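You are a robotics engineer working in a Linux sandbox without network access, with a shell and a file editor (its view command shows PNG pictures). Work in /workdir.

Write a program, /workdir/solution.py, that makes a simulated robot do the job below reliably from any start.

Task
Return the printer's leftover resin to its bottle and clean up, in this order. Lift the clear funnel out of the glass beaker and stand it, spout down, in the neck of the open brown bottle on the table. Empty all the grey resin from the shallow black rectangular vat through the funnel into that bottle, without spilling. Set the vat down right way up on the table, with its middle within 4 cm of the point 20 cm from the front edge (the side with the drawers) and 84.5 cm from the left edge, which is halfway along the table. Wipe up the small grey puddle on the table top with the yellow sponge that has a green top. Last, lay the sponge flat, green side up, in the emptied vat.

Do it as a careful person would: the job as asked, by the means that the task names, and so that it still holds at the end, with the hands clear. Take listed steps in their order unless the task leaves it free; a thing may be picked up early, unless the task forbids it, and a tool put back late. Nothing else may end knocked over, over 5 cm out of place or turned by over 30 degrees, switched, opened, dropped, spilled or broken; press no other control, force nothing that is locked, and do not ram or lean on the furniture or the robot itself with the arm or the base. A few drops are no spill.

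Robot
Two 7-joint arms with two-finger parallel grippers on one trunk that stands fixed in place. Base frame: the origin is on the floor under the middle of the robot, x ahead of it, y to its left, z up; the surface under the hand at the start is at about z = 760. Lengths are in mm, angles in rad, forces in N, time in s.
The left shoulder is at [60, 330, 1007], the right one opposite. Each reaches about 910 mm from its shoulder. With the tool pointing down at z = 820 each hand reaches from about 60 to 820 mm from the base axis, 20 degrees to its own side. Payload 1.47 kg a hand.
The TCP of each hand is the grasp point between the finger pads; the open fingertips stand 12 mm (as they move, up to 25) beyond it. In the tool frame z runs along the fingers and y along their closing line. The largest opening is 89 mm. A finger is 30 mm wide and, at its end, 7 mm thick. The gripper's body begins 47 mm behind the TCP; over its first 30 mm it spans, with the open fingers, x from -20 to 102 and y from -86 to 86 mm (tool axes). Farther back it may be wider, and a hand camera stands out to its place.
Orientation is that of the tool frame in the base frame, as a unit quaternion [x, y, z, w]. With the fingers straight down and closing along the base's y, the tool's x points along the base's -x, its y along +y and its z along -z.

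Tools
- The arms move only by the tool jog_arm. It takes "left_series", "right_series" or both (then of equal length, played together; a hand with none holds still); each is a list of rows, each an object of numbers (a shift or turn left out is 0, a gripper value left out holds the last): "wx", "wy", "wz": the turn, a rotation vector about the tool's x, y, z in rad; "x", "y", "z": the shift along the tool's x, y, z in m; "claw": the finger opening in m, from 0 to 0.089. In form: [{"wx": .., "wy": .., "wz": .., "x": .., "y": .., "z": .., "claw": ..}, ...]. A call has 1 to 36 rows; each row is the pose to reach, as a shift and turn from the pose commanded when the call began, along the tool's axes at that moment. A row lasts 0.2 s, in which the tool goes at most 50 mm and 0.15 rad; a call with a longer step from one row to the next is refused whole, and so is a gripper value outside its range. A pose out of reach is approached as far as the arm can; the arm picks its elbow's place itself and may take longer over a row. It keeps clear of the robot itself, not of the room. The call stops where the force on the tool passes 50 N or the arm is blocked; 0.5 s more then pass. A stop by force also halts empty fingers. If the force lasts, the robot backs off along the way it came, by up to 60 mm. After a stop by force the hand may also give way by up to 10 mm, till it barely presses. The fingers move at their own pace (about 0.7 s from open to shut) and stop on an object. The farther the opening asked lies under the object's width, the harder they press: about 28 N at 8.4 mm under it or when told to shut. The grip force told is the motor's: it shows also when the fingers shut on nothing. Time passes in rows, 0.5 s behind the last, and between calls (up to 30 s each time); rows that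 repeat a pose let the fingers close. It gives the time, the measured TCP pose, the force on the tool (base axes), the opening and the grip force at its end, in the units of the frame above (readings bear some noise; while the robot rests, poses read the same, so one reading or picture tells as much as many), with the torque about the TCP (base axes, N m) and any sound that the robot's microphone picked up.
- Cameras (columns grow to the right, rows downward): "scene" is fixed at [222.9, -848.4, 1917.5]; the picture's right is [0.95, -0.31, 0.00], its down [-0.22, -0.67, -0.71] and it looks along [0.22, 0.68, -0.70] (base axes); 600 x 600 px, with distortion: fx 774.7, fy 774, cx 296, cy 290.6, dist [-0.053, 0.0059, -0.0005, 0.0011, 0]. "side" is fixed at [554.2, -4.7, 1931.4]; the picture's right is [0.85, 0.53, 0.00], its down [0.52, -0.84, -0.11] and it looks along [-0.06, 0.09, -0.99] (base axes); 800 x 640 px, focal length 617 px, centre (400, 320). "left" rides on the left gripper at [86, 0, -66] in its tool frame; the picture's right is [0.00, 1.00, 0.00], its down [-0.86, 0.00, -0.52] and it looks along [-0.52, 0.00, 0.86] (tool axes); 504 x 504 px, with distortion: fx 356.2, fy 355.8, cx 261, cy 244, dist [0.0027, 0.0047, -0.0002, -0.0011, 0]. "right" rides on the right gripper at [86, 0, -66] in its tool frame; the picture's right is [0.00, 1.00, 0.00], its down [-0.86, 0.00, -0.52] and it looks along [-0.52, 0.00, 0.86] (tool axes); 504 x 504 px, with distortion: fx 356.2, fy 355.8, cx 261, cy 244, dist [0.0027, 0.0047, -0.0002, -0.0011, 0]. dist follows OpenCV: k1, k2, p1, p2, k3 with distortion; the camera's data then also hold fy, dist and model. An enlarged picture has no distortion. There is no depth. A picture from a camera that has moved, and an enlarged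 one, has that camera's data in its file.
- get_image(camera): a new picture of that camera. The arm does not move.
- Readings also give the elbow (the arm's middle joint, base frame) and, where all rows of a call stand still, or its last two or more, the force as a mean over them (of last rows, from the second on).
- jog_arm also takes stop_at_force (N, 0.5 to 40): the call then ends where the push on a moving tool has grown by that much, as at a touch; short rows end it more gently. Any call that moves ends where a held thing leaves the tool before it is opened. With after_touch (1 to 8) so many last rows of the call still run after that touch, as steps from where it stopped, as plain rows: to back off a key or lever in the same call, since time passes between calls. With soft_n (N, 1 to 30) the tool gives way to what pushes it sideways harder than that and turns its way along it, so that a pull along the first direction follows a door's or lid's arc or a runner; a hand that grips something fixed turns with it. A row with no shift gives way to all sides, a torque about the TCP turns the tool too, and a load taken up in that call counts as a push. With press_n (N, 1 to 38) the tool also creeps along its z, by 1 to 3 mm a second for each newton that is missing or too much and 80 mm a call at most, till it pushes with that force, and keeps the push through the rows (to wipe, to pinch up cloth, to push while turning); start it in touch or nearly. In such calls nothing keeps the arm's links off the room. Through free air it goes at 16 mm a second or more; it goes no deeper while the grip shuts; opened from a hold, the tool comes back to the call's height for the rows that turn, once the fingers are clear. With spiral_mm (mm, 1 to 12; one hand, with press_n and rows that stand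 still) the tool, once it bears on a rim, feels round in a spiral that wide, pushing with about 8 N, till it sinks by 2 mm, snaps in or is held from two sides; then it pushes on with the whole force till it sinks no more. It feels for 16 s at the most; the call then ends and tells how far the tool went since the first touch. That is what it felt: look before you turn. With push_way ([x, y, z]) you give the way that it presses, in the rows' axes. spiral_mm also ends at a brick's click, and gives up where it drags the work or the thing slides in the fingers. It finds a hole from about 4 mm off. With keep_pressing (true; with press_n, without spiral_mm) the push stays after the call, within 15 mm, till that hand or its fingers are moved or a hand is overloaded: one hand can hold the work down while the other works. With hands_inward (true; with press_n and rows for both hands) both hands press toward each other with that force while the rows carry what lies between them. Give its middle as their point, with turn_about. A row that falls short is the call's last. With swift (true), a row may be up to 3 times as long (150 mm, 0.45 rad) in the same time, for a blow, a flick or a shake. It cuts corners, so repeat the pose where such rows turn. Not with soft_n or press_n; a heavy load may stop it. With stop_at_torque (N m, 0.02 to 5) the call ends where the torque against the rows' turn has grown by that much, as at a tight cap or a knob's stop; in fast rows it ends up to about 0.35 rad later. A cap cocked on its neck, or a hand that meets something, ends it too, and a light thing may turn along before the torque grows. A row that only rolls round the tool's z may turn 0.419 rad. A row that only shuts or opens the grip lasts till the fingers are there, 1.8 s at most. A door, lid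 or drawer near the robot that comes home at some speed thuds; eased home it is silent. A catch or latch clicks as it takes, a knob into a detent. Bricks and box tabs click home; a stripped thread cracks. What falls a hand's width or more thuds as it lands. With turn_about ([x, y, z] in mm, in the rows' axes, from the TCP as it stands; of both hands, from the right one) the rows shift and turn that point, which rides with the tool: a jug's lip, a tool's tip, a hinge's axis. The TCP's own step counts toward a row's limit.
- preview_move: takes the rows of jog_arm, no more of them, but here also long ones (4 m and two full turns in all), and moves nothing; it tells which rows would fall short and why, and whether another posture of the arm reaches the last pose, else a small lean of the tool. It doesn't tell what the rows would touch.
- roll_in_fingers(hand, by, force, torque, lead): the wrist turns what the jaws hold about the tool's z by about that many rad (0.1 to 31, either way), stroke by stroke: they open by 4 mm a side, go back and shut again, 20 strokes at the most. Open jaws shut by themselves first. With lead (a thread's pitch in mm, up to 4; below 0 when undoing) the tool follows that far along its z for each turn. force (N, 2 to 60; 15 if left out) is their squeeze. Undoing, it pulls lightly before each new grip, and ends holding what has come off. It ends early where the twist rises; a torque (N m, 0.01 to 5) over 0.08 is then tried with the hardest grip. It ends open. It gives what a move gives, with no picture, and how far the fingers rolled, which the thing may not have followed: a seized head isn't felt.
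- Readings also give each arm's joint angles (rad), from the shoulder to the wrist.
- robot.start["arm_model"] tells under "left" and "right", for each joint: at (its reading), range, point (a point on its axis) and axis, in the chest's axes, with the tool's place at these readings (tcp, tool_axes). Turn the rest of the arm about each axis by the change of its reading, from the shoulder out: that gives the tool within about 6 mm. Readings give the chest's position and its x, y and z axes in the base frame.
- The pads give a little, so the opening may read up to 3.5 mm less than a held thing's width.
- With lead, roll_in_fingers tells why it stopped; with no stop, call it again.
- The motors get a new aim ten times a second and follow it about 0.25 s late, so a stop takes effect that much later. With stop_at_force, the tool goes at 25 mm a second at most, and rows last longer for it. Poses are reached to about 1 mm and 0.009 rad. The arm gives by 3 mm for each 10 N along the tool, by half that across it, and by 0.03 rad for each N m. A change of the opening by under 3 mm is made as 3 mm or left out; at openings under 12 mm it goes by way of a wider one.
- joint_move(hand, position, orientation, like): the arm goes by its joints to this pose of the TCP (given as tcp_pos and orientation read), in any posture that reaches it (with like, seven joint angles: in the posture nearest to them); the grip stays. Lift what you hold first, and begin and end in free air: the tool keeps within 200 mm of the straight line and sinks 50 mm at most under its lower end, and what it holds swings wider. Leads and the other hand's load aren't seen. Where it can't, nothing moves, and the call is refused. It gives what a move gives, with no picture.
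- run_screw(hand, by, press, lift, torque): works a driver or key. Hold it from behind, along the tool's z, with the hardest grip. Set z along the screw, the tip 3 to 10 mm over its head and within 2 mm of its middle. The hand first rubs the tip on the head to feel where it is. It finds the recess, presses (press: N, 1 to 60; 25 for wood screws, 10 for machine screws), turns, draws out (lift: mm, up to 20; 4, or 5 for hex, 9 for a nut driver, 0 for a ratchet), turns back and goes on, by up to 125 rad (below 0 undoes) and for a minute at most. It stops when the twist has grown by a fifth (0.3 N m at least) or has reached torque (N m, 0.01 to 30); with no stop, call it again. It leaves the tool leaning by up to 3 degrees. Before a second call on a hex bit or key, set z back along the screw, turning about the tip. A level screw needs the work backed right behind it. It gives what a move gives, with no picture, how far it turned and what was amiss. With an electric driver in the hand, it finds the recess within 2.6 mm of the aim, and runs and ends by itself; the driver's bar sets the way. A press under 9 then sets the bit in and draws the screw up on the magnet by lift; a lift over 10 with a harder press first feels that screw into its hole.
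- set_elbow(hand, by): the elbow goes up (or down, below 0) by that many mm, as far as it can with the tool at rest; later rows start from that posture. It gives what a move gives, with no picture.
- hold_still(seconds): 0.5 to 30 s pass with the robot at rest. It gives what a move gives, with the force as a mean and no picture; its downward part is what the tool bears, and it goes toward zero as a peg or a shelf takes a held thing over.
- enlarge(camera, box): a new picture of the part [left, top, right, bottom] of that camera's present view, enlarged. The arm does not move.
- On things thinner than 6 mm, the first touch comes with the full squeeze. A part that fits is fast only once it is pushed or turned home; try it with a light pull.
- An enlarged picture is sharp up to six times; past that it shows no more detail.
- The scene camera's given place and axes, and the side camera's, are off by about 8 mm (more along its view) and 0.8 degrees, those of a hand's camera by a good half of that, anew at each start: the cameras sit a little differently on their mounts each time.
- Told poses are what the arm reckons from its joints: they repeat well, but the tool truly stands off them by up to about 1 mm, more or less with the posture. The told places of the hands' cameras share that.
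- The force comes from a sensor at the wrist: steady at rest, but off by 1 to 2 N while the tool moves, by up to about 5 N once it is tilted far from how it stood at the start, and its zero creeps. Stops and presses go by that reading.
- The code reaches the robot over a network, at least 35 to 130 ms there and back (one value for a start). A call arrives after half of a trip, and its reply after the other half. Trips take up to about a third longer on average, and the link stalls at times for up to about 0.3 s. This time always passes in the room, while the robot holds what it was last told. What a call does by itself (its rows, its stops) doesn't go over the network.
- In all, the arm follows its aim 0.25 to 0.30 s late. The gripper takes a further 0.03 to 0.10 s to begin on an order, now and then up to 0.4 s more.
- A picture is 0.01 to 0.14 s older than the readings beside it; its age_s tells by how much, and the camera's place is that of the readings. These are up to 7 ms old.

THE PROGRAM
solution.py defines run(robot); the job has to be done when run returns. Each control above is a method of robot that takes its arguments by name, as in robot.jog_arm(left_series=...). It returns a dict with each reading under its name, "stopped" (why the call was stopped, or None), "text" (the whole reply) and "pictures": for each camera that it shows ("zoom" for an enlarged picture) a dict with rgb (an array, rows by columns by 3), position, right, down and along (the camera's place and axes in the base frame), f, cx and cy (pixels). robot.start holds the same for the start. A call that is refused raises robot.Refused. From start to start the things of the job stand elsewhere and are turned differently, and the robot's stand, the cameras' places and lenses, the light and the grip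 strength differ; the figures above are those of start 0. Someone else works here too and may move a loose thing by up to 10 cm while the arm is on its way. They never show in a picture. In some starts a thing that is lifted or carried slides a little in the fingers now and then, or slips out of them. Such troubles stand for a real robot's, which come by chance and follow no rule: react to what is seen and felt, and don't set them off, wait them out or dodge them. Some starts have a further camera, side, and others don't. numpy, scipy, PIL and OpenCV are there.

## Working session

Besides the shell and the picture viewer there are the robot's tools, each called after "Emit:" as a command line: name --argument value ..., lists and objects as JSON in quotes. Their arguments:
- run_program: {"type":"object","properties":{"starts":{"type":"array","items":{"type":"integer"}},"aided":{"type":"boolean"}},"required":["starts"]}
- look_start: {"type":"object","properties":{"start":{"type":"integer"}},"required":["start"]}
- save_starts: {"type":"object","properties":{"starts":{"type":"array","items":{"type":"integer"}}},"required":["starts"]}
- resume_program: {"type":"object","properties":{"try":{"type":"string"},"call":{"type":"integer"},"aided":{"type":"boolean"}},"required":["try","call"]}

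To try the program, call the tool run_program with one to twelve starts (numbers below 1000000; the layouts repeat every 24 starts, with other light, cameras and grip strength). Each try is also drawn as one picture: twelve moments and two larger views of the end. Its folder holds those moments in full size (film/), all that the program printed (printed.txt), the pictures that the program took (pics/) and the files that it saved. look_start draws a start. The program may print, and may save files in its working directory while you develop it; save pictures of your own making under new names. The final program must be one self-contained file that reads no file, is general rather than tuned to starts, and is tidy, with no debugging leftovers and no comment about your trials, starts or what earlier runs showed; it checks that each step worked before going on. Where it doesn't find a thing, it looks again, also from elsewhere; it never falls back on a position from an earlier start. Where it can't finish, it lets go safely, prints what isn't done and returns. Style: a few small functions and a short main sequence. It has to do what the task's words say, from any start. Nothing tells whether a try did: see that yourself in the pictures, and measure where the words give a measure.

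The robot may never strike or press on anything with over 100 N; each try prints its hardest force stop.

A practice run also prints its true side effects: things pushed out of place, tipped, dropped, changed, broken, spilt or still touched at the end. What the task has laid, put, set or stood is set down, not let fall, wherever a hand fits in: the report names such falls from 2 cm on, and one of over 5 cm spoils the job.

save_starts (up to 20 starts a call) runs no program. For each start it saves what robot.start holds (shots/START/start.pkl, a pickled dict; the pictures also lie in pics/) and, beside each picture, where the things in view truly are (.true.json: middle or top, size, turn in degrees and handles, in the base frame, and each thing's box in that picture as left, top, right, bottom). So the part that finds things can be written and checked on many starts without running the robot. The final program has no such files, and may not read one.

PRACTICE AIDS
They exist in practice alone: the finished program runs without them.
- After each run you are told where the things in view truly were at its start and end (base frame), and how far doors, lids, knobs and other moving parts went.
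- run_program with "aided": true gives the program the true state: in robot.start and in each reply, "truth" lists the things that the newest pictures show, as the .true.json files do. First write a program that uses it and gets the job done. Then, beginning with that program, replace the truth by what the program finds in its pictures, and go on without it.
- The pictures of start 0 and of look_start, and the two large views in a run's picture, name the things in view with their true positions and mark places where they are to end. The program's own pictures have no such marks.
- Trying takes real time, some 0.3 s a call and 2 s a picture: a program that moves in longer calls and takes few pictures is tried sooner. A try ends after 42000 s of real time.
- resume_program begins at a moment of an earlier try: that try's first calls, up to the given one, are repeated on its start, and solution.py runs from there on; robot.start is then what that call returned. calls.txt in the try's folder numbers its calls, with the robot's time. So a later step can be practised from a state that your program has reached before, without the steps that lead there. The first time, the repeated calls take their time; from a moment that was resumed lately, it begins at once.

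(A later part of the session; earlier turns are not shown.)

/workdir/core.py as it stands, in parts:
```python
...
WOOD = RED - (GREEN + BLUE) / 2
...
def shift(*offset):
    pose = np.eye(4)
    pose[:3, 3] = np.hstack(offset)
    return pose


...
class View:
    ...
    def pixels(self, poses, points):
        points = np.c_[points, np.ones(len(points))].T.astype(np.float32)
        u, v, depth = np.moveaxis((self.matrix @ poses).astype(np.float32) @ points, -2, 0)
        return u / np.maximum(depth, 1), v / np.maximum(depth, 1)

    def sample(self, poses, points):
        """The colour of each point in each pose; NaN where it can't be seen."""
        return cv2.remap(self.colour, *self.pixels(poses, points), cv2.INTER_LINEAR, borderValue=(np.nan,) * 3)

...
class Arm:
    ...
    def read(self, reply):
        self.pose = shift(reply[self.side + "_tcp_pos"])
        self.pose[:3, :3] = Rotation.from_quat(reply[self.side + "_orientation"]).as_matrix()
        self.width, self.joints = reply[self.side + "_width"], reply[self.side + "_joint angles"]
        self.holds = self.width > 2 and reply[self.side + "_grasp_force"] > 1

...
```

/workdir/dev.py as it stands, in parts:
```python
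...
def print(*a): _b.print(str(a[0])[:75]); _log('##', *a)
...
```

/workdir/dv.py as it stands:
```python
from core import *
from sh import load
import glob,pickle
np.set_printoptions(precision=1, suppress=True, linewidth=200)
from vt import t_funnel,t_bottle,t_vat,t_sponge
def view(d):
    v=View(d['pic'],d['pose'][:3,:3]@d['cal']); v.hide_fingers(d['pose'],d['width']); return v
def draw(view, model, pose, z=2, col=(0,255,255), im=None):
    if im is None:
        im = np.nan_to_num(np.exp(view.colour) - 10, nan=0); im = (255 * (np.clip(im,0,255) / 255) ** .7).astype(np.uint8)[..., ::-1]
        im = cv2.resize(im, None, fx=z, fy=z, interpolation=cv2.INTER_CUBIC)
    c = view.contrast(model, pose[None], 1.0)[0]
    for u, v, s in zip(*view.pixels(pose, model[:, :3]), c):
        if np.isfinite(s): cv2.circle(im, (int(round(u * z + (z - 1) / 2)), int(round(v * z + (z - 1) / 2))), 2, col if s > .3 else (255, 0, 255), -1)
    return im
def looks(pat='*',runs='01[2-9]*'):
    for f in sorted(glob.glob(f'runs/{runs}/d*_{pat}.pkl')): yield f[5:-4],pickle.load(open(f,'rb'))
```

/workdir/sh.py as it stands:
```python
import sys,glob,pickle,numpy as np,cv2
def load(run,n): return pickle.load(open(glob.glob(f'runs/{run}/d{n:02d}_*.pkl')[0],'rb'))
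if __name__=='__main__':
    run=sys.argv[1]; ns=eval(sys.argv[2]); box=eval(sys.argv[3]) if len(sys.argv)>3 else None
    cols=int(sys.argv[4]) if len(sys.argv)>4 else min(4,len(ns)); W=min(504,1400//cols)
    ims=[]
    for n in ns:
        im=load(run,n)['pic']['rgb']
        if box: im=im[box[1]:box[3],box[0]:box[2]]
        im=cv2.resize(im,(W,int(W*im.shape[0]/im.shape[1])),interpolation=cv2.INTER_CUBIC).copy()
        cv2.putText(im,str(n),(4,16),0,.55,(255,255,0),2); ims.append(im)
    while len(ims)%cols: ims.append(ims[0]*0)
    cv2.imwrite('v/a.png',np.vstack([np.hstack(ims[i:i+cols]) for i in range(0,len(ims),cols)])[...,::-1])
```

Emit:
run_program --starts '[26,27,34,38,41,47,28,30,37,8]' --aided true

```text
start 26: the program ran to its end; ended at 516 s after 153 calls; force stops 0; side effects: none; picture: runs/015_start26/film.png
truly, at the start (base frame, mm): funnel middle [490.0, 295.0, 831.0], turned -90.0 degrees; resin bottle top [658.0, 220.0, 764.0], turned 98.0 degrees; resin vat middle [508.0, -155.0, 773.0], turned 108.0 degrees; grey resin bottle middle [658.0, 220.0, 844.0], turned 98.0 degrees; table top top [632.0, -87.0, 760.0], turned -90.0 degrees; sponge middle [520.0, 180.0, 776.0]; vat top [508.0, -155.0, 764.0], turned 108.0 degrees; lamp swing arm middle [732.0, -320.0, 1241.0], turned to 80.0 degrees (shut 0.0, open 80.0)
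truly, at the end (base frame, mm): funnel middle [658.0, 216.0, 934.0], turned -95.0 degrees; resin vat middle [438.0, -89.0, 773.0], turned 156.0 degrees; grey resin bottle middle [658.0, 220.0, 844.0], turned 98.0 degrees; table top top [632.0, -87.0, 760.0], turned -90.0 degrees; sponge middle [442.0, -91.0, 778.0]; vat top [438.0, -89.0, 764.0], turned 156.0 degrees; wash tub lid middle [565.0, -362.0, 852.0], turned -90.0 degrees; lab beaker middle [489.0, 302.0, 807.0], turned -90.0 degrees; alcohol wash tub middle [565.0, -362.0, 802.0], turned -90.0 degrees; clean paper towel middle [585.0, -578.0, 760.0], its own corners [[486.0, -476.0, 760.0], [494.0, -686.0, 760.0], [683.0, -680.0, 760.0], [676.0, -470.0, 760.0]], 100% lying open
truly, parts that move: lamp swing arm turns from 0 (shut) to 80 (open) degrees: 80 at the start, 80 to 80 on the way, 80 at the end; spray trigger turns from 0 (shut) to 26 (open) degrees: -0 at the start, -0 to -0 on the way, -0 at the end; left table drawer slides from 0 (shut) to 330 (open) mm: 0 at the start, 0 to 0 on the way, 0 at the end; easel back leg turns from 0 (shut) to 34 (open) degrees: -0 at the start, -0 to -0 on the way, -0 at the end; right vat clamp turns from 0 (shut) to 90 (open) degrees: 0 at the start, 0 to 0 on the way, 0 at the end; printer power switch slides from 0 (shut) to 9 (open) mm: -0 at the start, -0 to -0 on the way, -0 at the end; printer print button slides from 0 (shut) to 2 (open) mm: -0 at the start, -0 to -0 on the way, -0 at the end; middle table drawer slides from 0 (shut) to 330 (open) mm: 0 at the start, 0 to 0 on the way, 0 at the end
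Looking again: the vat has slid in the fingers
Looking again: the vat has not been found
Done.

start 27: the program ran to its end; ended at 1084 s after 287 calls; force stops 0; side effects: none; picture: runs/015_start27/film.png
truly, at the start (base frame, mm): funnel middle [440.0, 245.0, 831.0], turned -90.0 degrees; resin vat middle [473.0, -195.0, 773.0], turned 21.0 degrees; grey resin bottle middle [607.0, 155.0, 844.0], turned 143.0 degrees; table top top [582.0, -137.0, 760.0], turned -90.0 degrees; sponge middle [451.0, 141.0, 776.0]; vat top [473.0, -195.0, 764.0], turned 21.0 degrees; lamp swing arm middle [682.0, -370.0, 1241.0], turned to 80.0 degrees (shut 0.0, open 80.0)
truly, at the end (base frame, mm): funnel middle [606.0, 150.0, 933.0], turned -97.0 degrees; resin vat middle [388.0, -143.0, 773.0], turned -27.0 degrees; grey resin bottle middle [607.0, 155.0, 844.0], turned 143.0 degrees; table top top [582.0, -137.0, 760.0], turned -90.0 degrees; sponge middle [459.0, 140.0, 776.0]; vat top [388.0, -143.0, 764.0], turned -27.0 degrees; wash tub lid middle [515.0, -412.0, 852.0], turned -90.0 degrees; alcohol wash tub middle [515.0, -412.0, 802.0], turned -90.0 degrees; spray trigger middle [621.0, -366.0, 924.0], turned to -0.0 degrees (shut 0.0, open 26.0); lab beaker middle [440.0, 250.0, 807.0], turned -94.0 degrees; clean paper towel middle [535.0, -628.0, 760.0], its own corners [[436.0, -526.0, 760.0], [444.0, -736.0, 760.0], [633.0, -730.0, 760.0], [626.0, -520.0, 760.0]], 100% lying open
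truly, parts that move: lamp swing arm turns from 0 (shut) to 80 (open) degrees: 80 at the start, 80 to 80 on the way, 80 at the end; easel back leg turns from 0 (shut) to 34 (open) degrees: -0 at the start, -0 to -0 on the way, -0 at the end; spray trigger turns from 0 (shut) to 26 (open) degrees: -0 at the start, -0 to -0 on the way, -0 at the end; right vat clamp turns from 0 (shut) to 90 (open) degrees: 0 at the start, 0 to 0 on the way, 0 at the end; printer carriage slides from -88 (shut) to 55 (open) mm: -0 at the start, -0 to -0 on the way, -0 at the end; left table drawer slides from 0 (shut) to 330 (open) mm: 0 at the start, 0 to 0 on the way, 0 at the end; printer home button slides from 0 (shut) to 2 (open) mm: -0 at the start, -0 to -0 on the way, -0 at the end; printer clean button slides from 0 (shut) to 2 (open) mm: -0 at the start, -0 to -0 on the way, -0 at the end
Not done: wipe up the puddle; lay the sponge in the vat.

start 34: the program ran to its end; ended at 398 s after 120 calls; force stops 0; side effects: none; picture: runs/015_start34/film.png
truly, at the start (base frame, mm): funnel middle [540.0, 245.0, 831.0], turned -90.0 degrees; resin bottle top [723.0, 97.0, 764.0], turned 178.0 degrees; resin vat middle [576.0, -218.0, 773.0], turned 118.0 degrees; grey resin bottle middle [723.0, 97.0, 844.0], turned 178.0 degrees; table top top [682.0, -137.0, 760.0], turned -90.0 degrees; sponge middle [570.0, 130.0, 776.0]; vat top [576.0, -218.0, 764.0], turned 118.0 degrees
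truly, at the end (base frame, mm): funnel middle [722.0, 92.0, 933.0], turned -99.0 degrees; resin vat middle [485.0, -139.0, 773.0], turned 156.0 degrees; grey resin bottle middle [723.0, 97.0, 844.0], turned 178.0 degrees; table top top [682.0, -137.0, 760.0], turned -90.0 degrees; sponge middle [487.0, -139.0, 778.0]; vat top [485.0, -139.0, 764.0], turned 156.0 degrees; wash tub lid middle [615.0, -412.0, 852.0], turned -90.0 degrees
truly, parts that move: easel back leg turns from 0 (shut) to 34 (open) degrees: -0 at the start, -0 to -0 on the way, -0 at the end; right vat clamp turns from 0 (shut) to 90 (open) degrees: 0 at the start, 0 to 0 on the way, 0 at the end; printer power switch slides from 0 (shut) to 9 (open) mm: -0 at the start, -0 to -0 on the way, -0 at the end; printer print button slides from 0 (shut) to 2 (open) mm: -0 at the start, -0 to -0 on the way, -0 at the end; printer clean button slides from 0 (shut) to 2 (open) mm: -0 at the start, -0 to -0 on the way, -0 at the end; spray trigger turns from 0 (shut) to 26 (open) degrees: -0 at the start, -0 to -0 on the way, -0 at the end; lamp swing arm turns from 0 (shut) to 80 (open) degrees: 80 at the start, 80 to 80 on the way, 80 at the end; printer carriage slides from -88 (shut) to 55 (open) mm: -0 at the start, -0 to -0 on the way, -0 at the end
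Done.

start 38: the program ran to its end; ended at 356 s after 110 calls; force stops 0; side effects: none; picture: runs/015_start38/film.png
truly, at the start (base frame, mm): funnel middle [540.0, 246.0, 831.0], turned -90.0 degrees; resin bottle top [723.0, 97.0, 764.0], turned 178.0 degrees; resin vat middle [531.0, -209.0, 773.0], turned -149.0 degrees; grey resin bottle middle [723.0, 97.0, 844.0], turned 178.0 degrees; table top top [683.0, -136.0, 760.0], turned -90.0 degrees; sponge middle [618.0, 131.0, 776.0]; vat top [531.0, -209.0, 764.0], turned -149.0 degrees
truly, at the end (base frame, mm): funnel middle [722.0, 92.0, 934.0], turned -101.0 degrees; resin vat middle [483.0, -141.0, 773.0], turned 156.0 degrees; grey resin bottle middle [723.0, 97.0, 844.0], turned 178.0 degrees; table top top [683.0, -136.0, 760.0], turned -90.0 degrees; sponge middle [484.0, -143.0, 778.0]; vat top [483.0, -141.0, 764.0], turned 156.0 degrees; wash tub lid middle [615.0, -412.0, 852.0], turned -90.0 degrees
truly, parts that move: left table drawer slides from 0 (shut) to 330 (open) mm: 0 at the start, 0 to 0 on the way, 0 at the end; easel back leg turns from 0 (shut) to 34 (open) degrees: -0 at the start, -0 to -0 on the way, -0 at the end; right vat clamp turns from 0 (shut) to 90 (open) degrees: 0 at the start, 0 to 0 on the way, 0 at the end; printer power switch slides from 0 (shut) to 9 (open) mm: -0 at the start, -0 to -0 on the way, -0 at the end; printer print button slides from 0 (shut) to 2 (open) mm: -0 at the start, -0 to -0 on the way, -0 at the end; printer clean button slides from 0 (shut) to 2 (open) mm: -0 at the start, -0 to -0 on the way, -0 at the end; middle table drawer slides from 0 (shut) to 330 (open) mm: 0 at the start, 0 to 0 on the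 way, 0 at the end; spray trigger turns from 0 (shut) to 26 (open) degrees: -0 at the start, -0 to -0 on the way, -0 at the end
Done.

start 41: the program ran to its end; ended at 2510 s after 927 calls; force stops 0; side effects: sponge was laid on the spill, not wiped over it; picture: runs/015_start41/film.png
truly, at the start (base frame, mm): funnel middle [490.0, 246.0, 831.0], turned -90.0 degrees; resin vat middle [513.0, -183.0, 773.0], turned 175.0 degrees; grey resin bottle middle [669.0, 134.0, 844.0], turned -180.0 degrees; table top top [633.0, -136.0, 760.0], turned -90.0 degrees; sponge middle [556.0, 140.0, 776.0]; vat top [513.0, -183.0, 764.0], turned 175.0 degrees
truly, at the end (base frame, mm): funnel middle [669.0, 130.0, 933.0], turned -95.0 degrees; resin vat middle [435.0, -138.0, 773.0], turned 154.0 degrees; grey resin bottle middle [669.0, 134.0, 844.0], turned -180.0 degrees; table top top [633.0, -136.0, 760.0], turned -90.0 degrees; sponge middle [556.0, 140.0, 776.0]; vat top [435.0, -138.0, 764.0], turned 154.0 degrees; wash tub lid middle [565.0, -412.0, 852.0], turned -90.0 degrees; alcohol wash tub middle [565.0, -412.0, 802.0], turned -90.0 degrees; lab beaker middle [489.0, 252.0, 807.0], turned -89.0 degrees; printed plaque middle [653.0, 541.0, 844.0], turned -121.0 degrees
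truly, parts that move: lamp swing arm turns from 0 (shut) to 80 (open) degrees: 80 at the start, 80 to 80 on the way, 80 at the end; easel back leg turns from 0 (shut) to 34 (open) degrees: -0 at the start, -0 to -0 on the way, -0 at the end; right vat clamp turns from 0 (shut) to 90 (open) degrees: 0 at the start, 0 to 0 on the way, 0 at the end; printer power switch slides from 0 (shut) to 9 (open) mm: -0 at the start, -0 to -0 on the way, -0 at the end; printer print button slides from 0 (shut) to 2 (open) mm: -0 at the start, -0 to -0 on the way, -0 at the end; printer clean button slides from 0 (shut) to 2 (open) mm: -0 at the start, -0 to -0 on the way, -0 at the end; spray trigger turns from 0 (shut) to 26 (open) degrees: -0 at the start, -0 to -0 on the way, -0 at the end; printer home button slides from 0 (shut) to 2 (open) mm: -0 at the start, -0 to -0 on the way, -0 at the end
Looking again: the fingers don't get round the sponge
Looking again: the fingers don't get round the sponge
Looking again: the fingers don't get round the sponge
Looking again: the fingers don't get round the sponge
Looking again: the fingers don't get round the sponge
Looking again: the fingers don't get round the sponge
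Looking again: the fingers don't get round the sponge
Looking again: the fingers don't get round the sponge
Looking again: the fingers don't get round the sponge
Looking again: the fingers don't get round the sponge
Looking again: the fingers don't get round the sponge
Looking again: the fingers don't get round the sponge
Looking again: the fingers don't get round the sponge
Looking again: the fingers don't get round the sponge
Looking again: the fingers don't get round the sponge
Looking again: the fingers don't get round the sponge
Looking again: the fingers don't get round the sponge
Looking again: the fingers don't get round the sponge
Looking again: the fingers don't get round the sponge
Not done: wipe up the puddle; lay the sponge in the vat.

start 47: the program ran to its end; ended at 945 s after 317 calls; force stops 0; side effects: sponge was laid on the spill, not wiped over it; picture: runs/015_start47/film.png
truly, at the start (base frame, mm): funnel middle [490.0, 296.0, 831.0], turned -90.0 degrees; resin bottle top [689.0, 209.0, 764.0], turned -98.0 degrees; resin vat middle [545.0, -132.0, 773.0], turned -162.0 degrees; grey resin bottle middle [689.0, 209.0, 844.0], turned -98.0 degrees; table top top [633.0, -86.0, 760.0], turned -90.0 degrees; sponge middle [570.0, 198.0, 776.0]; vat top [545.0, -132.0, 764.0], turned -162.0 degrees; lab beaker middle [490.0, 302.0, 807.0], turned -90.0 degrees
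truly, at the end (base frame, mm): funnel middle [689.0, 205.0, 933.0], turned -98.0 degrees; resin bottle top [689.0, 209.0, 764.0], turned -98.0 degrees; resin vat middle [435.0, -91.0, 773.0], turned 156.0 degrees; grey resin bottle middle [689.0, 209.0, 844.0], turned -98.0 degrees; table top top [633.0, -86.0, 760.0], turned -90.0 degrees; sponge middle [570.0, 198.0, 776.0]; vat top [435.0, -91.0, 764.0], turned 156.0 degrees; lab beaker middle [489.0, 302.0, 807.0], turned -90.0 degrees; resin bottle cap middle [679.0, 61.0, 771.0], turned -90.0 degrees; plastic scraper middle [612.0, 46.0, 765.0], turned -117.0 degrees; plate thumb screw middle [741.0, 139.0, 768.0], turned -90.0 degrees; build plate middle [719.0, 376.0, 804.0], turned -75.0 degrees; crumpled paper towel middle [692.0, 409.0, 765.0], its own corners [[686.0, 478.0, 764.0], [633.0, 401.0, 760.0], [713.0, 265.0, 766.0], [736.0, 417.0, 760.0]], 82% lying open; right vat clamp middle [904.0, 264.0, 917.0], turned to 0.0 degrees (shut 0.0, open 90.0); printer power switch middle [825.0, 271.0, 783.0], slid to -0.0 (shut 0.0, open 9.0); printer print button middle [812.0, 315.0, 782.0], slid to -0.0 (shut 0.0, open 2.0)
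truly, parts that move: spray trigger turns from 0 (shut) to 26 (open) degrees: -0 at the start, -0 to -0 on the way, -0 at the end; lamp swing arm turns from 0 (shut) to 80 (open) degrees: 80 at the start, 80 to 80 on the way, 80 at the end; left table drawer slides from 0 (shut) to 330 (open) mm: 0 at the start, 0 to 0 on the way, 0 at the end; easel back leg turns from 0 (shut) to 34 (open) degrees: -0 at the start, -0 to -0 on the way, -0 at the end; right vat clamp turns from 0 (shut) to 90 (open) degrees: 0 at the start, 0 to 0 on the way, 0 at the end; printer power switch slides from 0 (shut) to 9 (open) mm: -0 at the start, -0 to -0 on the way, -0 at the end; printer print button slides from 0 (shut) to 2 (open) mm: -0 at the start, -0 to -0 on the way, -0 at the end; printer clean button slides from 0 (shut) to 2 (open) mm: -0 at the start, -0 to -0 on the way, -0 at the end
Looking again: the bottle has not been found
Looking again: the fingers don't get round the sponge
Looking again: the right arm fell short
Looking again: the right arm fell short
Looking again: the right arm fell short
Looking again: the right arm fell short
Looking again: the right arm fell short
Looking again: the fingers don't get round the sponge
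Looking again: the right arm fell short
Looking again: the right arm fell short
Looking again: the right arm fell short
Looking again: the fingers don't get round the sponge
Looking again: the right arm fell short
Looking again: the right arm fell short
Looking again: the right arm fell short
Looking again: the right arm fell short
Looking again: the right arm fell short
Looking again: the fingers don't get round the sponge
Looking again: the right arm fell short
Not done: wipe up the puddle; lay the sponge in the vat.

start 28: the program ran to its end; ended at 343 s after 109 calls; force stops 0; side effects: none; picture: runs/015_start28/film.png
truly, at the start (base frame, mm): funnel middle [540.0, 296.0, 831.0], turned -90.0 degrees; resin vat middle [568.0, -165.0, 773.0], turned -159.0 degrees; grey resin bottle middle [693.0, 205.0, 844.0], turned 31.0 degrees; table top top [683.0, -86.0, 760.0], turned -90.0 degrees; sponge middle [431.0, 306.0, 776.0]; vat top [568.0, -165.0, 764.0], turned -159.0 degrees
truly, at the end (base frame, mm): funnel middle [692.0, 201.0, 934.0], turned -98.0 degrees; resin vat middle [487.0, -91.0, 773.0], turned 158.0 degrees; grey resin bottle middle [693.0, 205.0, 844.0], turned 31.0 degrees; table top top [683.0, -86.0, 760.0], turned -90.0 degrees; sponge middle [487.0, -89.0, 778.0]; vat top [487.0, -91.0, 764.0], turned 158.0 degrees; lab beaker middle [539.0, 302.0, 807.0], turned -92.0 degrees; wash tub lid middle [615.0, -362.0, 852.0], turned -90.0 degrees
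truly, parts that move: spray trigger turns from 0 (shut) to 26 (open) degrees: -0 at the start, -0 to -0 on the way, -0 at the end; left table drawer slides from 0 (shut) to 330 (open) mm: 0 at the start, 0 to 0 on the way, 0 at the end; printer up button slides from 0 (shut) to 2 (open) mm: -0 at the start, -0 to -0 on the way, -0 at the end; printer home button slides from 0 (shut) to 2 (open) mm: -0 at the start, -0 to -0 on the way, -0 at the end; right vat clamp turns from 0 (shut) to 90 (open) degrees: 0 at the start, 0 to 0 on the way, 0 at the end; printer power switch slides from 0 (shut) to 9 (open) mm: -0 at the start, -0 to -0 on the way, -0 at the end; printer print button slides from 0 (shut) to 2 (open) mm: -0 at the start, -0 to -0 on the way, -0 at the end; printer clean button slides from 0 (shut) to 2 (open) mm: -0 at the start, -0 to -0 on the way, -0 at the end
Done.

start 30: the program ran to its end; ended at 1331 s after 355 calls; force stops 0; side effects: none; picture: runs/015_start30/film.png
truly, at the start (base frame, mm): funnel middle [490.0, 295.0, 831.0], turned -90.0 degrees; resin vat middle [532.0, -140.0, 773.0], turned 20.0 degrees; grey resin bottle middle [644.0, 199.0, 844.0], turned -5.0 degrees; table top top [632.0, -87.0, 760.0], turned -90.0 degrees; sponge middle [330.0, 272.0, 776.0]; vat top [532.0, -140.0, 764.0], turned 20.0 degrees
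truly, at the end (base frame, mm): funnel middle [643.0, 195.0, 934.0], turned -102.0 degrees; resin vat middle [435.0, -83.0, 773.0], turned -24.0 degrees; grey resin bottle middle [644.0, 199.0, 844.0], turned -5.0 degrees; table top top [632.0, -87.0, 760.0], turned -90.0 degrees; sponge middle [435.0, -84.0, 778.0]; vat top [435.0, -83.0, 764.0], turned -24.0 degrees; wash tub lid middle [565.0, -362.0, 852.0], turned -90.0 degrees; lab beaker middle [488.0, 301.0, 807.0], turned -90.0 degrees; alcohol wash tub middle [565.0, -362.0, 802.0], turned -90.0 degrees
truly, parts that move: spray trigger turns from 0 (shut) to 26 (open) degrees: -0 at the start, -0 to -0 on the way, -0 at the end; lamp swing arm turns from 0 (shut) to 80 (open) degrees: 80 at the start, 80 to 80 on the way, 80 at the end; easel back leg turns from 0 (shut) to 34 (open) degrees: -0 at the start, -0 to -0 on the way, -0 at the end; right vat clamp turns from 0 (shut) to 90 (open) degrees: 0 at the start, 0 to 0 on the way, 0 at the end; printer power switch slides from 0 (shut) to 9 (open) mm: -0 at the start, -0 to -0 on the way, -0 at the end; printer print button slides from 0 (shut) to 2 (open) mm: -0 at the start, -0 to -0 on the way, -0 at the end; printer clean button slides from 0 (shut) to 2 (open) mm: -0 at the start, -0 to -0 on the way, -0 at the end; printer home button slides from 0 (shut) to 2 (open) mm: -0 at the start, -0 to -0 on the way, -0 at the end
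Looking again: the vat has slid in the fingers
Looking again: the right arm fell short
Looking again: the right arm fell short
Looking again: the right arm fell short
Looking again: the right arm fell short
Looking again: the right arm fell short
Looking again: the right arm fell short
Looking again: the right arm fell short
Looking again: the right arm fell short
Looking again: the right arm fell short
Looking again: the right arm fell short
Looking again: the right arm fell short
Looking again: the right arm fell short
Looking again: the right arm fell short
Looking again: the right arm fell short
Looking again: the right arm fell short
Looking again: the right arm fell short
Done.

start 37: the program ran to its end; ended at 453 s after 133 calls; force stops 0; side effects: none; picture: runs/015_start37/film.png
truly, at the start (base frame, mm): funnel middle [540.0, 245.0, 831.0], turned -90.0 degrees; resin bottle top [785.0, -86.0, 764.0], turned -59.0 degrees; resin vat middle [533.0, -231.0, 773.0], turned -3.0 degrees; grey resin bottle middle [785.0, -86.0, 844.0], turned -59.0 degrees; table top top [682.0, -137.0, 760.0], turned -90.0 degrees; sponge middle [406.0, 213.0, 776.0]; vat top [533.0, -231.0, 764.0], turned -3.0 degrees
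truly, at the end (base frame, mm): funnel middle [783.0, -90.0, 933.0], turned -118.0 degrees; resin vat middle [482.0, -141.0, 773.0], turned -24.0 degrees; grey resin bottle middle [785.0, -86.0, 844.0], turned -59.0 degrees; table top top [682.0, -137.0, 760.0], turned -90.0 degrees; sponge middle [482.0, -139.0, 778.0]; vat top [482.0, -141.0, 764.0], turned -24.0 degrees; wash tub lid middle [615.0, -412.0, 852.0], turned -90.0 degrees
truly, parts that move: spray trigger turns from 0 (shut) to 26 (open) degrees: -0 at the start, -0 to -0 on the way, -0 at the end; left table drawer slides from 0 (shut) to 330 (open) mm: 0 at the start, 0 to 0 on the way, 0 at the end; printer print button slides from 0 (shut) to 2 (open) mm: -0 at the start, -0 to -0 on the way, -0 at the end; printer clean button slides from 0 (shut) to 2 (open) mm: -0 at the start, -0 to -0 on the way, -0 at the end; printer home button slides from 0 (shut) to 2 (open) mm: -0 at the start, -0 to -0 on the way, -0 at the end; easel back leg turns from 0 (shut) to 34 (open) degrees: -0 at the start, -0 to -0 on the way, -0 at the end; lamp swing arm turns from 0 (shut) to 80 (open) degrees: 80 at the start, 80 to 80 on the way, 80 at the end; right vat clamp turns from 0 (shut) to 90 (open) degrees: 0 at the start, 0 to 0 on the way, 0 at the end
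Looking again: the bottle has not been found
Looking again: the bottle has not been found
Done.

start 8: the program ran to its end; ended at 357 s after 112 calls; force stops 0; side effects: none; picture: runs/015_start8/film.png
truly, at the start (base frame, mm): funnel middle [490.0, 246.0, 831.0], turned -90.0 degrees; resin bottle top [637.0, 147.0, 764.0], turned 24.0 degrees; resin vat middle [525.0, -196.0, 773.0], turned 168.0 degrees; grey resin bottle middle [637.0, 147.0, 844.0], turned 24.0 degrees; table top top [633.0, -136.0, 760.0], turned -90.0 degrees; sponge middle [334.0, 210.0, 776.0]; vat top [525.0, -196.0, 764.0], turned 168.0 degrees
truly, at the end (base frame, mm): funnel middle [637.0, 143.0, 933.0], turned -97.0 degrees; resin bottle top [637.0, 148.0, 764.0], turned 23.0 degrees; resin vat middle [437.0, -141.0, 773.0], turned 154.0 degrees; grey resin bottle middle [637.0, 148.0, 844.0], turned 23.0 degrees; table top top [633.0, -136.0, 760.0], turned -90.0 degrees; sponge middle [436.0, -141.0, 778.0]; vat top [437.0, -141.0, 764.0], turned 154.0 degrees; wash tub lid middle [565.0, -412.0, 852.0], turned -90.0 degrees; alcohol wash tub middle [565.0, -412.0, 802.0], turned -90.0 degrees; lab beaker middle [488.0, 252.0, 807.0], turned -90.0 degrees; printed plaque middle [653.0, 541.0, 844.0], turned -121.0 degrees
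truly, parts that move: spray trigger turns from 0 (shut) to 26 (open) degrees: -0 at the start, -0 to -0 on the way, -0 at the end; lamp swing arm turns from 0 (shut) to 80 (open) degrees: 80 at the start, 80 to 80 on the way, 80 at the end; left table drawer slides from 0 (shut) to 330 (open) mm: 0 at the start, 0 to 0 on the way, 0 at the end; easel back leg turns from 0 (shut) to 34 (open) degrees: -0 at the start, -0 to -0 on the way, -0 at the end; right vat clamp turns from 0 (shut) to 90 (open) degrees: 0 at the start, 0 to 0 on the way, 0 at the end; printer power switch slides from 0 (shut) to 9 (open) mm: -0 at the start, -0 to -0 on the way, -0 at the end; printer print button slides from 0 (shut) to 2 (open) mm: -0 at the start, -0 to -0 on the way, -0 at the end; printer clean button slides from 0 (shut) to 2 (open) mm: -0 at the start, -0 to -0 on the way, -0 at the end
Done.
```

```bash
cd /workdir; echo == 27; grep 'grey' runs/015_start27/log.txt | tr '\n' ' '; echo; echo == 41; awk '/approach/{n++} n>=7' runs/015_start41/log.txt | grep -v 'cal ' | head -16 | cut -c1-230; echo == 47; grep -m1 -B16 "don't get round" runs/015_start47/log.txt | grep -v 'cal ' | cut -c1-230; grep -m1 -B5 -A3 "fell short" runs/015_start47/log.txt | cut -c1-260; echo == 30; grep -m2 -B5 -A3 "fell short" runs/015_start30/log.txt | cut -c1-260
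```

```text
== 27
    grey 284     grey 448     grey 512     grey 716     grey 644     grey 836     grey 800     grey 912     grey 948     grey 920     grey 884     grey 972     grey 1080     grey 1048     grey 1096     grey 1108     grey 1148     grey 1144     grey 1168 
== 41
look 28 approach 
    fit locate sponge [560. 139. 758.] yaw-178 tilt0 q0.78 d [-3.  2. -2.] ERR [ 4. -1. -2.]
  r 281.6 [547 139 866] w78.0 g0.1 F[ 0.2  0.5 -0.6] q[ 0.6  0.7  0.3  1.5 -0.6  0.8 -2. ] 
look 29 approach 
    fit locate sponge [554. 139. 762.] yaw-177 tilt0 q0.61 d [ 5. -0.  2.] ERR [-2. -1.  2.]
  r 285.6 [567 140 804] w78.0 g0.1 F[ 0.2  0.5 -0.4] q[ 0.6  0.8  0.2  1.5 -0.6  0.7 -2. ] 
look 30 approach 
    fit locate sponge [553. 139. 761.] yaw-178 tilt0 q0.39 d [ 2. -0.  1.] ERR [-3. -1.  1.]
  r 288.2 [548 138 866] w78.0 g0.1 F[ 0.1  0.6 -0.5] q[ 0.6  0.7  0.3  1.5 -0.6  0.8 -2. ] 
look 31 approach 
    fit locate sponge [554. 139. 762.] yaw-177 tilt0 q0.60 d [-0. -0.  2.] ERR [-2. -1.  2.]
  r 290.5 [ 542  139 1000] w78.0 g0.1 F[ 0.2  0.5 -0.6] q[ 0.6  0.5  0.3  1.3 -0.5  1.1 -2.1] 
look 32 approach 
    fit locate sponge [555. 139. 764.] yaw-177 tilt0 q0.85 d [-1.  0.  4.] ERR [-1. -1.  4.]
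  r 297.0 [544 138 871] w78.0 g0.1 F[ 0.3  0.5 -0.6] q[ 0.6  0.6  0.3  1.5 -0.6  0.8 -2. ] 
look 33 approach 
== 47
    fit locate sponge [564. 199. 761.] yaw176 tilt0 q0.38 d [ 3. -0.  1.] ERR [-6.  1.  1.]
  r 369.7 [536 201 871] w78.0 g0.0 F[ 0.5  0.  -1.1] q[ 0.7  0.8  0.4  1.2 -0.7  1.  -1.8] 
look 45 approach 
    fit locate sponge [566. 199. 763.] yaw176 tilt0 q0.63 d [0. 0. 3.] ERR [-4.  1.  3.]
  r 371.8 [ 555  200 1001] w78.0 g0.1 F[ 0.5 -0.2 -0.9] q[ 0.7  0.9  0.4  0.8 -0.6  1.4 -2. ] 
look 46 approach 
    fit locate sponge [570. 198. 762.] yaw176 tilt0 q0.80 d [-3.  1.  2.] ERR [-0. -0.  2.]
  r 378.4 [557 198 868] w78.0 g0.0 F[ 0.9 -0.1 -0.7] q[ 0.7  0.9  0.4  1.1 -0.7  1.1 -1.9] 
look 47 approach 
    fit locate sponge [570. 198. 762.] yaw176 tilt0 q0.66 d [-1. -1.  2.] ERR [0. 0. 2.]
  r 382.5 [582 198 803] w78.0 g0.0 F[ 0.9 -0.3 -0.9] q[ 0.7  1.1  0.3  1.  -0.7  1.  -1.9] 
look 48 approach 
    fit locate sponge [570. 199. 761.] yaw176 tilt0 q0.41 d [-0. -0.  1.] ERR [0. 1. 1.]
  r 385.2 [558 199 869] w78.0 g0.1 F[ 1.   0.  -0.9] q[ 0.7  0.9  0.4  1.1 -0.7  1.1 -1.9] 
look 49 approach 
    fit locate sponge [570. 199. 762.] yaw176 tilt0 q0.67 d [ 0. -0.  2.] ERR [0. 1. 2.]
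## Looking again: the fingers don't get round the sponge
  r 385.2 [558 199 869] w78.0 g0.1 F[ 1.   0.  -0.9] q[ 0.7  0.9  0.4  1.1 -0.7  1.1 -1.9] 
look 49 approach 
    fit locate sponge [570. 199. 762.] yaw176 tilt0 q0.67 d [ 0. -0.  2.] ERR [0. 1. 2.]
## Looking again: the fingers don't get round the sponge
  r 387.7 [ 556  199 1030] w78.0 g0.0 F[ 0.9 -0.1 -0.9] q[ 0.9  1.1  0.3  0.3 -0.6  1.6 -2.1] ['right hand out of reach, approached as far as the arm can: row 6 (row 6: the arm is stretched; short by 20.0 m']
## Looking again: the right arm fell short
  r 388.5 [ 555  199 1034] w78.0 g0.1 F[ 0.9 -0.1 -1. ] q[ 0.9  1.   0.3  0.4 -0.6  1.6 -2.1] ['right hand out of reach, approached as far as the arm can: row 1 (row 1: the arm is stretched; short by 17.0 m']
## Looking again: the right arm fell short
  r 389.3 [ 555  198 1036] w78.0 g0.1 F[ 0.8 -0.2 -0.9] q[ 0.9  1.   0.3  0.4 -0.5  1.6 -2.1] ['right hand out of reach, approached as far as the arm can: row 1 (row 1: the arm is stretched; short by 13.0 m']
== 30
  l 382.3 [ 372 -110  866] w41.5 g0.0 F[-0.1 -0.3 -0.1] q[-0.9 -0.5  2.   2.3  0.4  0.2  0.4] 
look 38 put res[435 -83 773] t0
    fit locate vat [437. -83. 760.] yaw-24 tilt0 q0.80 d [0. 1. 0.] ERR [2. 0. 0.]
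  l 389.6 [ 269  520 1078] w41.5 g0.0 F[-0.2 -0.5  0. ] q[-0.5 -1.  -0.1  2.6 -0.2  1.2  0.2] 
  r 395.6 [ 333  268 1049] w77.9 g0.1 F[-0.2  0.7 -0.2] q[-1.8 -1.   2.3  0.4  0.7  1.9 -0.5] ['right hand out of reach, approached as far as the arm can: row 25 (row 25: the arm is stretched; short by 6.0 ']
## Looking again: the right arm fell short
  r 402.0 [ 269 -521 1076] w77.9 g0.1 F[ 0.   0.4 -0.2] q[-0.8 -1.   0.1  2.6  0.1  1.2 -0.1] 
  l 406.6 [ 511  130 1140] w88.4 g0.1 F[-0.1 -0.6  0. ] q[ 0.2 -0.5  0.2  2.4  0.3  0.4 -0.2] 
look 39 survey 
--
    fit survey bottle [619. 167. 928.] yaw0 tilt0 q0.17 d  ERR [-25. -32.   0.]
    fit survey vat [439. -84. 760.] yaw-24 tilt0 q0.57 d  ERR [ 4. -1.  0.]
    fit survey sponge [333. 273. 756.] yaw87 tilt0 q0.88 d  ERR [ 3.  1. -4.]
    fit survey puddle [414. 101. 760.] yaw0 tilt0 q0.84 d  
  r 446.9 [ 335  268 1050] w77.9 g0.1 F[-0.7  0.8  0.1] q[-1.8 -0.9  2.3  0.5  0.7  1.8 -0.5] ['right hand out of reach, approached as far as the arm can: row 17 (row 17: the arm is stretched; short by 5.0 ']
## Looking again: the right arm fell short
  r 453.2 [ 272 -520 1075] w77.9 g0.0 F[-0.1  0.2 -0.2] q[-0.8 -1.   0.   2.6  0.   1.2 -0. ] 
  l 457.0 [ 440  180 1148] w88.4 g0.1 F[ 0.2 -0.6  0.4] q[ 0.2 -0.8  0.2  2.6  0.3  0.6 -0.2] 
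look 44 survey 
```

```bash
cd /workdir && ls runs/015_start27 | grep past | head -8 | tr '\n' ' '; grep -m1 -B16 'grey' runs/015_start27/log.txt | cut -c1-200; python - <<'E'
from dv import *
L=[(f,d) for f,d in looks('look_past_load','015_start27')]
ims=[]
for f,d in L[:4]+L[-2:]: ims.append(d['pic']['rgb'])
cv2.imwrite('v/a.png',cv2.resize(np.vstack([np.hstack(ims[0::2]),np.hstack(ims[1::2])]),None,fx=.9,fy=.9)[...,::-1])
E
```

```text
d32_look_past_load.pkl d33_look_past_load.pkl d34_look_past_load.pkl d35_look_past_load.pkl d36_look_past_load.pkl d37_look_past_load.pkl d38_look_past_load.pkl d39_look_past_load.pkl look 30 approach 
    fit locate sponge [450. 142. 760.] yaw-8 tilt0 q0.92 d [ 1. -0.  0.] ERR [-1.  1.  0.]
  l 279.8 [415 147 801] w77.6 g0.1 F[-1.1  0.6 -0.7] q[ 0.6  0.  -0.1  2.7 -2.4  0.4  2.7] 
look 31 approach 
    fit locate sponge [451. 141. 759.] yaw-9 tilt0 q0.87 d [ 1. -1. -1.] ERR [ 0. -0. -1.]
  l 281.8 [415 147 803] w44.8 g4.1 F[-2.5  0.9  2. ] q[ 0.6 -0.  -0.1  2.7 -2.4  0.4  2.7] 
  l 286.9 [329  71 871] w44.8 g2.8 F[-1.   0.3 -0.9] q[ 1.  -0.4 -0.3  2.8 -2.2  0.2  2.2] 
  l 290.1 [329  72 820] w44.8 g2.9 F[-1.   0.3 -0.9] q[ 1.1 -0.2 -0.4  2.8 -2.5  0.4  2.6] 
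  l 294.1 [329  72 804] w44.8 g3.4 F[-1.3  1.   1. ] q[ 1.2 -0.1 -0.4  2.8 -2.6  0.4  2.8] ['stopped in row 17 (left hand): the force on the tool changed by as much as was asked; the commanded pose no
  l 301.9 [316  66 792] w45.6 g5.0 F[1.4 4.6 6.6] q[ 1.2 -0.1 -0.3  2.8 -2.5  0.4  2.8] 
  l 309.8 [337  92 791] w45.6 g4.8 F[-2.8 -3.5  6.2] q[ 1.1 -0.1 -0.3  2.8 -2.8  0.4  2.9] 
  l 314.8 [328  73 792] w45.1 g5.2 F[-3.2 -2.6  4.8] q[ 1.1 -0.  -0.3  2.8 -2.6  0.4  2.8] 
  l 319.2 [ 377  188 1069] w44.8 g2.8 F[-0.4  0.2 -0.2] q[ 1.3 -0.8 -0.6  2.3 -0.5  1.4  0.1] 
look 32 look_past_load spo[ 390  176 1021] tNone
  l 322.3 [ 226   27 1071] w44.8 g3.1 F[-0.6  0.3 -0.3] q[ 1.5 -0.6 -0.3  2.3 -0.2  1.3  0.5] 
look 33 look_past_load spo[ 240   15 1023] tNone
    grey 284
```

View /workdir/v/a.png

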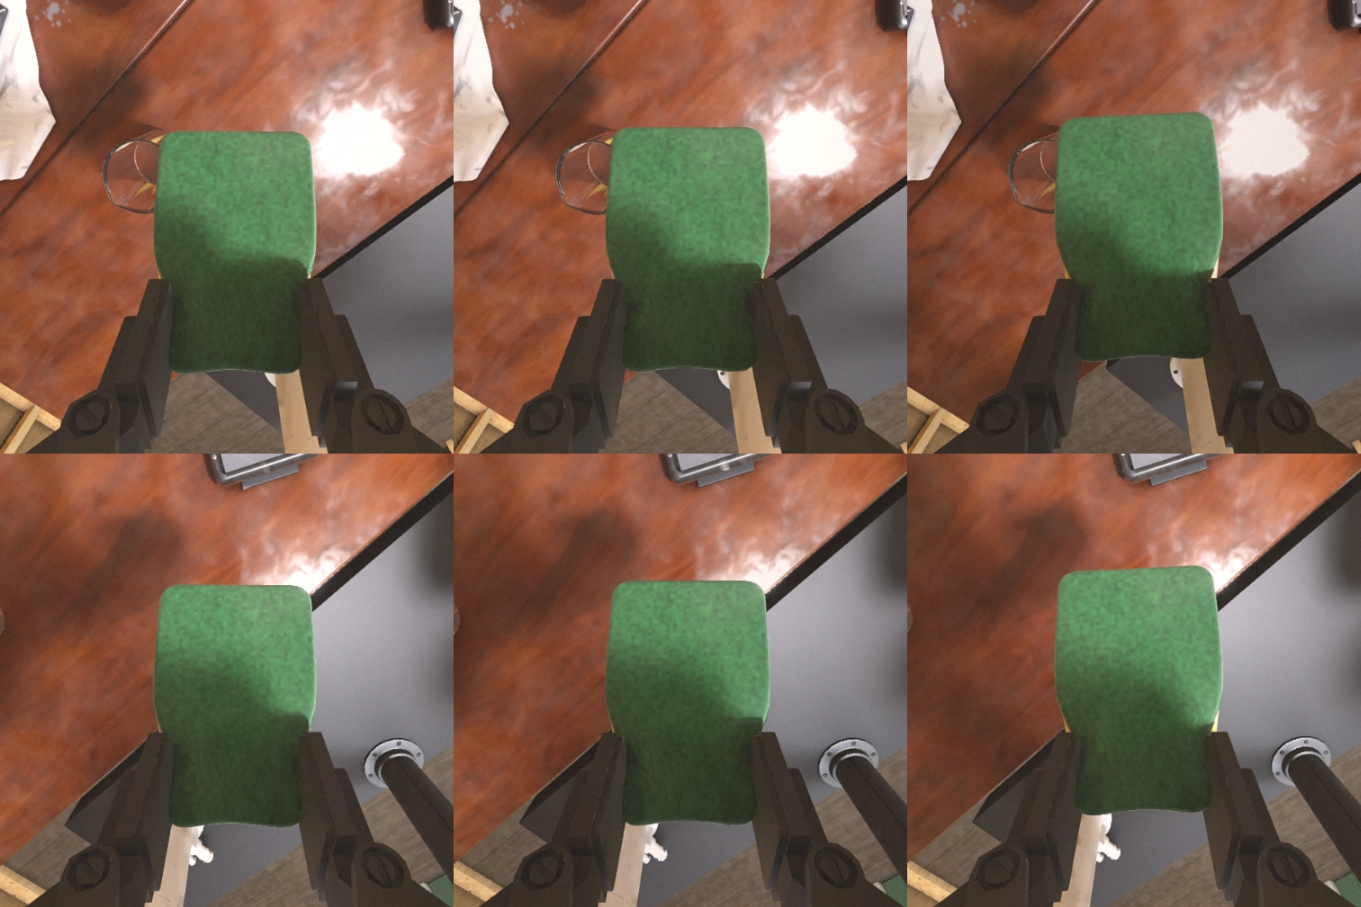

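```bash
cd /workdir && python - <<'E'
from dv import *
import re
ims=[]
for run in ('015_start27','015_start26','015_start38'):
    L=[d for f,d in looks('look_past_load',run)][:2]
    c=np.array([float(x) for x in re.findall(r'survey puddle \[(.*?)\]',open(f'runs/{run}/log.txt').read())[0].split()])
    grid = np.array([(x, y, 0) for x, y in product(range(-64, 65, 6), repeat=2) if np.hypot(x, y) < 65])
    for d in L:
        v=view(d); w=v.sample(shift(c)[None],grid)[0]@WOOD; im=d['pic']['rgb'][...,::-1].copy()
        print(run,c,np.nanpercentile(w,(5,25,50,75,95))*100)
        for u,vv,s in zip(*v.pixels(shift(c),grid),w): cv2.circle(im,(int(u),int(vv)),1,(0,255,255) if s>.55*np.nanmedian(w) else (255,0,0),-1)
        ims.append(im[:300])
cv2.imwrite('v/a.png',np.vstack([np.hstack(ims[i:i+2]) for i in (0,2,4)]))
E
grep -E "survey (vat|bottle)|##" runs/015_start26/log.txt runs/015_start37/log.txt runs/015_start47/log.txt | cut -c1-130 | head -20
```

```text
015_start27 [360.  53. 760.] [ 0.  14.3 27.5 43.7 55.1]
015_start27 [360.  53. 760.] [51.1 56.4 60.2 65.9 73.5]
015_start26 [405. 106. 760.] [ 0.  24.2 37.1 50.7 62.6]
015_start26 [405. 106. 760.] [50.8 55.8 59.5 63.7 70. ]
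015_start38 [461.  51. 760.] [ 1.1 24.7 36.3 50.5 60.6]
015_start38 [461.  51. 760.] [47.3 53.2 56.6 60.6 66.1]
runs/015_start26/log.txt:    fit survey bottle [659. 221. 928.] yaw0 tilt0 q0.36 d  ERR [1. 1. 0.]
runs/015_start26/log.txt:    fit survey vat [ 513. -145.  760.] yaw-72 tilt0 q0.47 d  ERR [ 5. 10.  0.]
runs/015_start26/log.txt:## Looking again: the vat has slid in the fingers
runs/015_start26/log.txt:    fit survey bottle [616. 112. 928.] yaw0 tilt0 q0.15 d  ERR [ -42. -108.    0.]
runs/015_start26/log.txt:    fit survey vat [528. 139. 760.] yaw-89 tilt0 q0.24 d  ERR [ 91. 226.   0.]
runs/015_start26/log.txt:## Looking again: the vat has not been found
runs/015_start26/log.txt:    fit survey bottle [625.  82. 928.] yaw0 tilt0 q0.15 d  ERR [ -33. -138.    0.]
runs/015_start26/log.txt:    fit survey vat [435. -81. 760.] yaw-24 tilt0 q0.64 d  ERR [-2.  6.  0.]
runs/015_start26/log.txt:## Done.
runs/015_start37/log.txt:    fit survey bottle [658.  66. 928.] yaw0 tilt0 q0.23 d  ERR [-127.  152.    0.]
runs/015_start37/log.txt:    fit survey vat [392. 179. 760.] yaw68 tilt0 q0.22 d  ERR [-141.  410.    0.]
runs/015_start37/log.txt:## Looking again: the bottle has not been found
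runs/015_start37/log.txt:    fit survey bottle [412. 153. 928.] yaw0 tilt0 q0.15 d  ERR [-373.  239.    0.]
runs/015_start37/log.txt:    fit survey vat [393. 180. 760.] yaw68 tilt0 q0.21 d  ERR [-140.  411.    0.]
runs/015_start37/log.txt:## Looking again: the bottle has not been found
runs/015_start37/log.txt:    fit survey bottle [785. -85. 928.] yaw0 tilt0 q0.58 d  ERR [0. 1. 0.]
runs/015_start37/log.txt:    fit survey vat [ 532. -229.  760.] yaw-3 tilt0 q0.53 d  ERR [-1.  2.  0.]
runs/015_start37/log.txt:## Done.
runs/015_start47/log.txt:    fit survey bottle [623.  93. 928.] yaw0 tilt0 q0.20 d  ERR [ -66. -116.    0.]
runs/015_start47/log.txt:    fit survey vat [ 548. -130.  760.] yaw18 tilt0 q0.56 d  ERR [3. 2. 0.]
```

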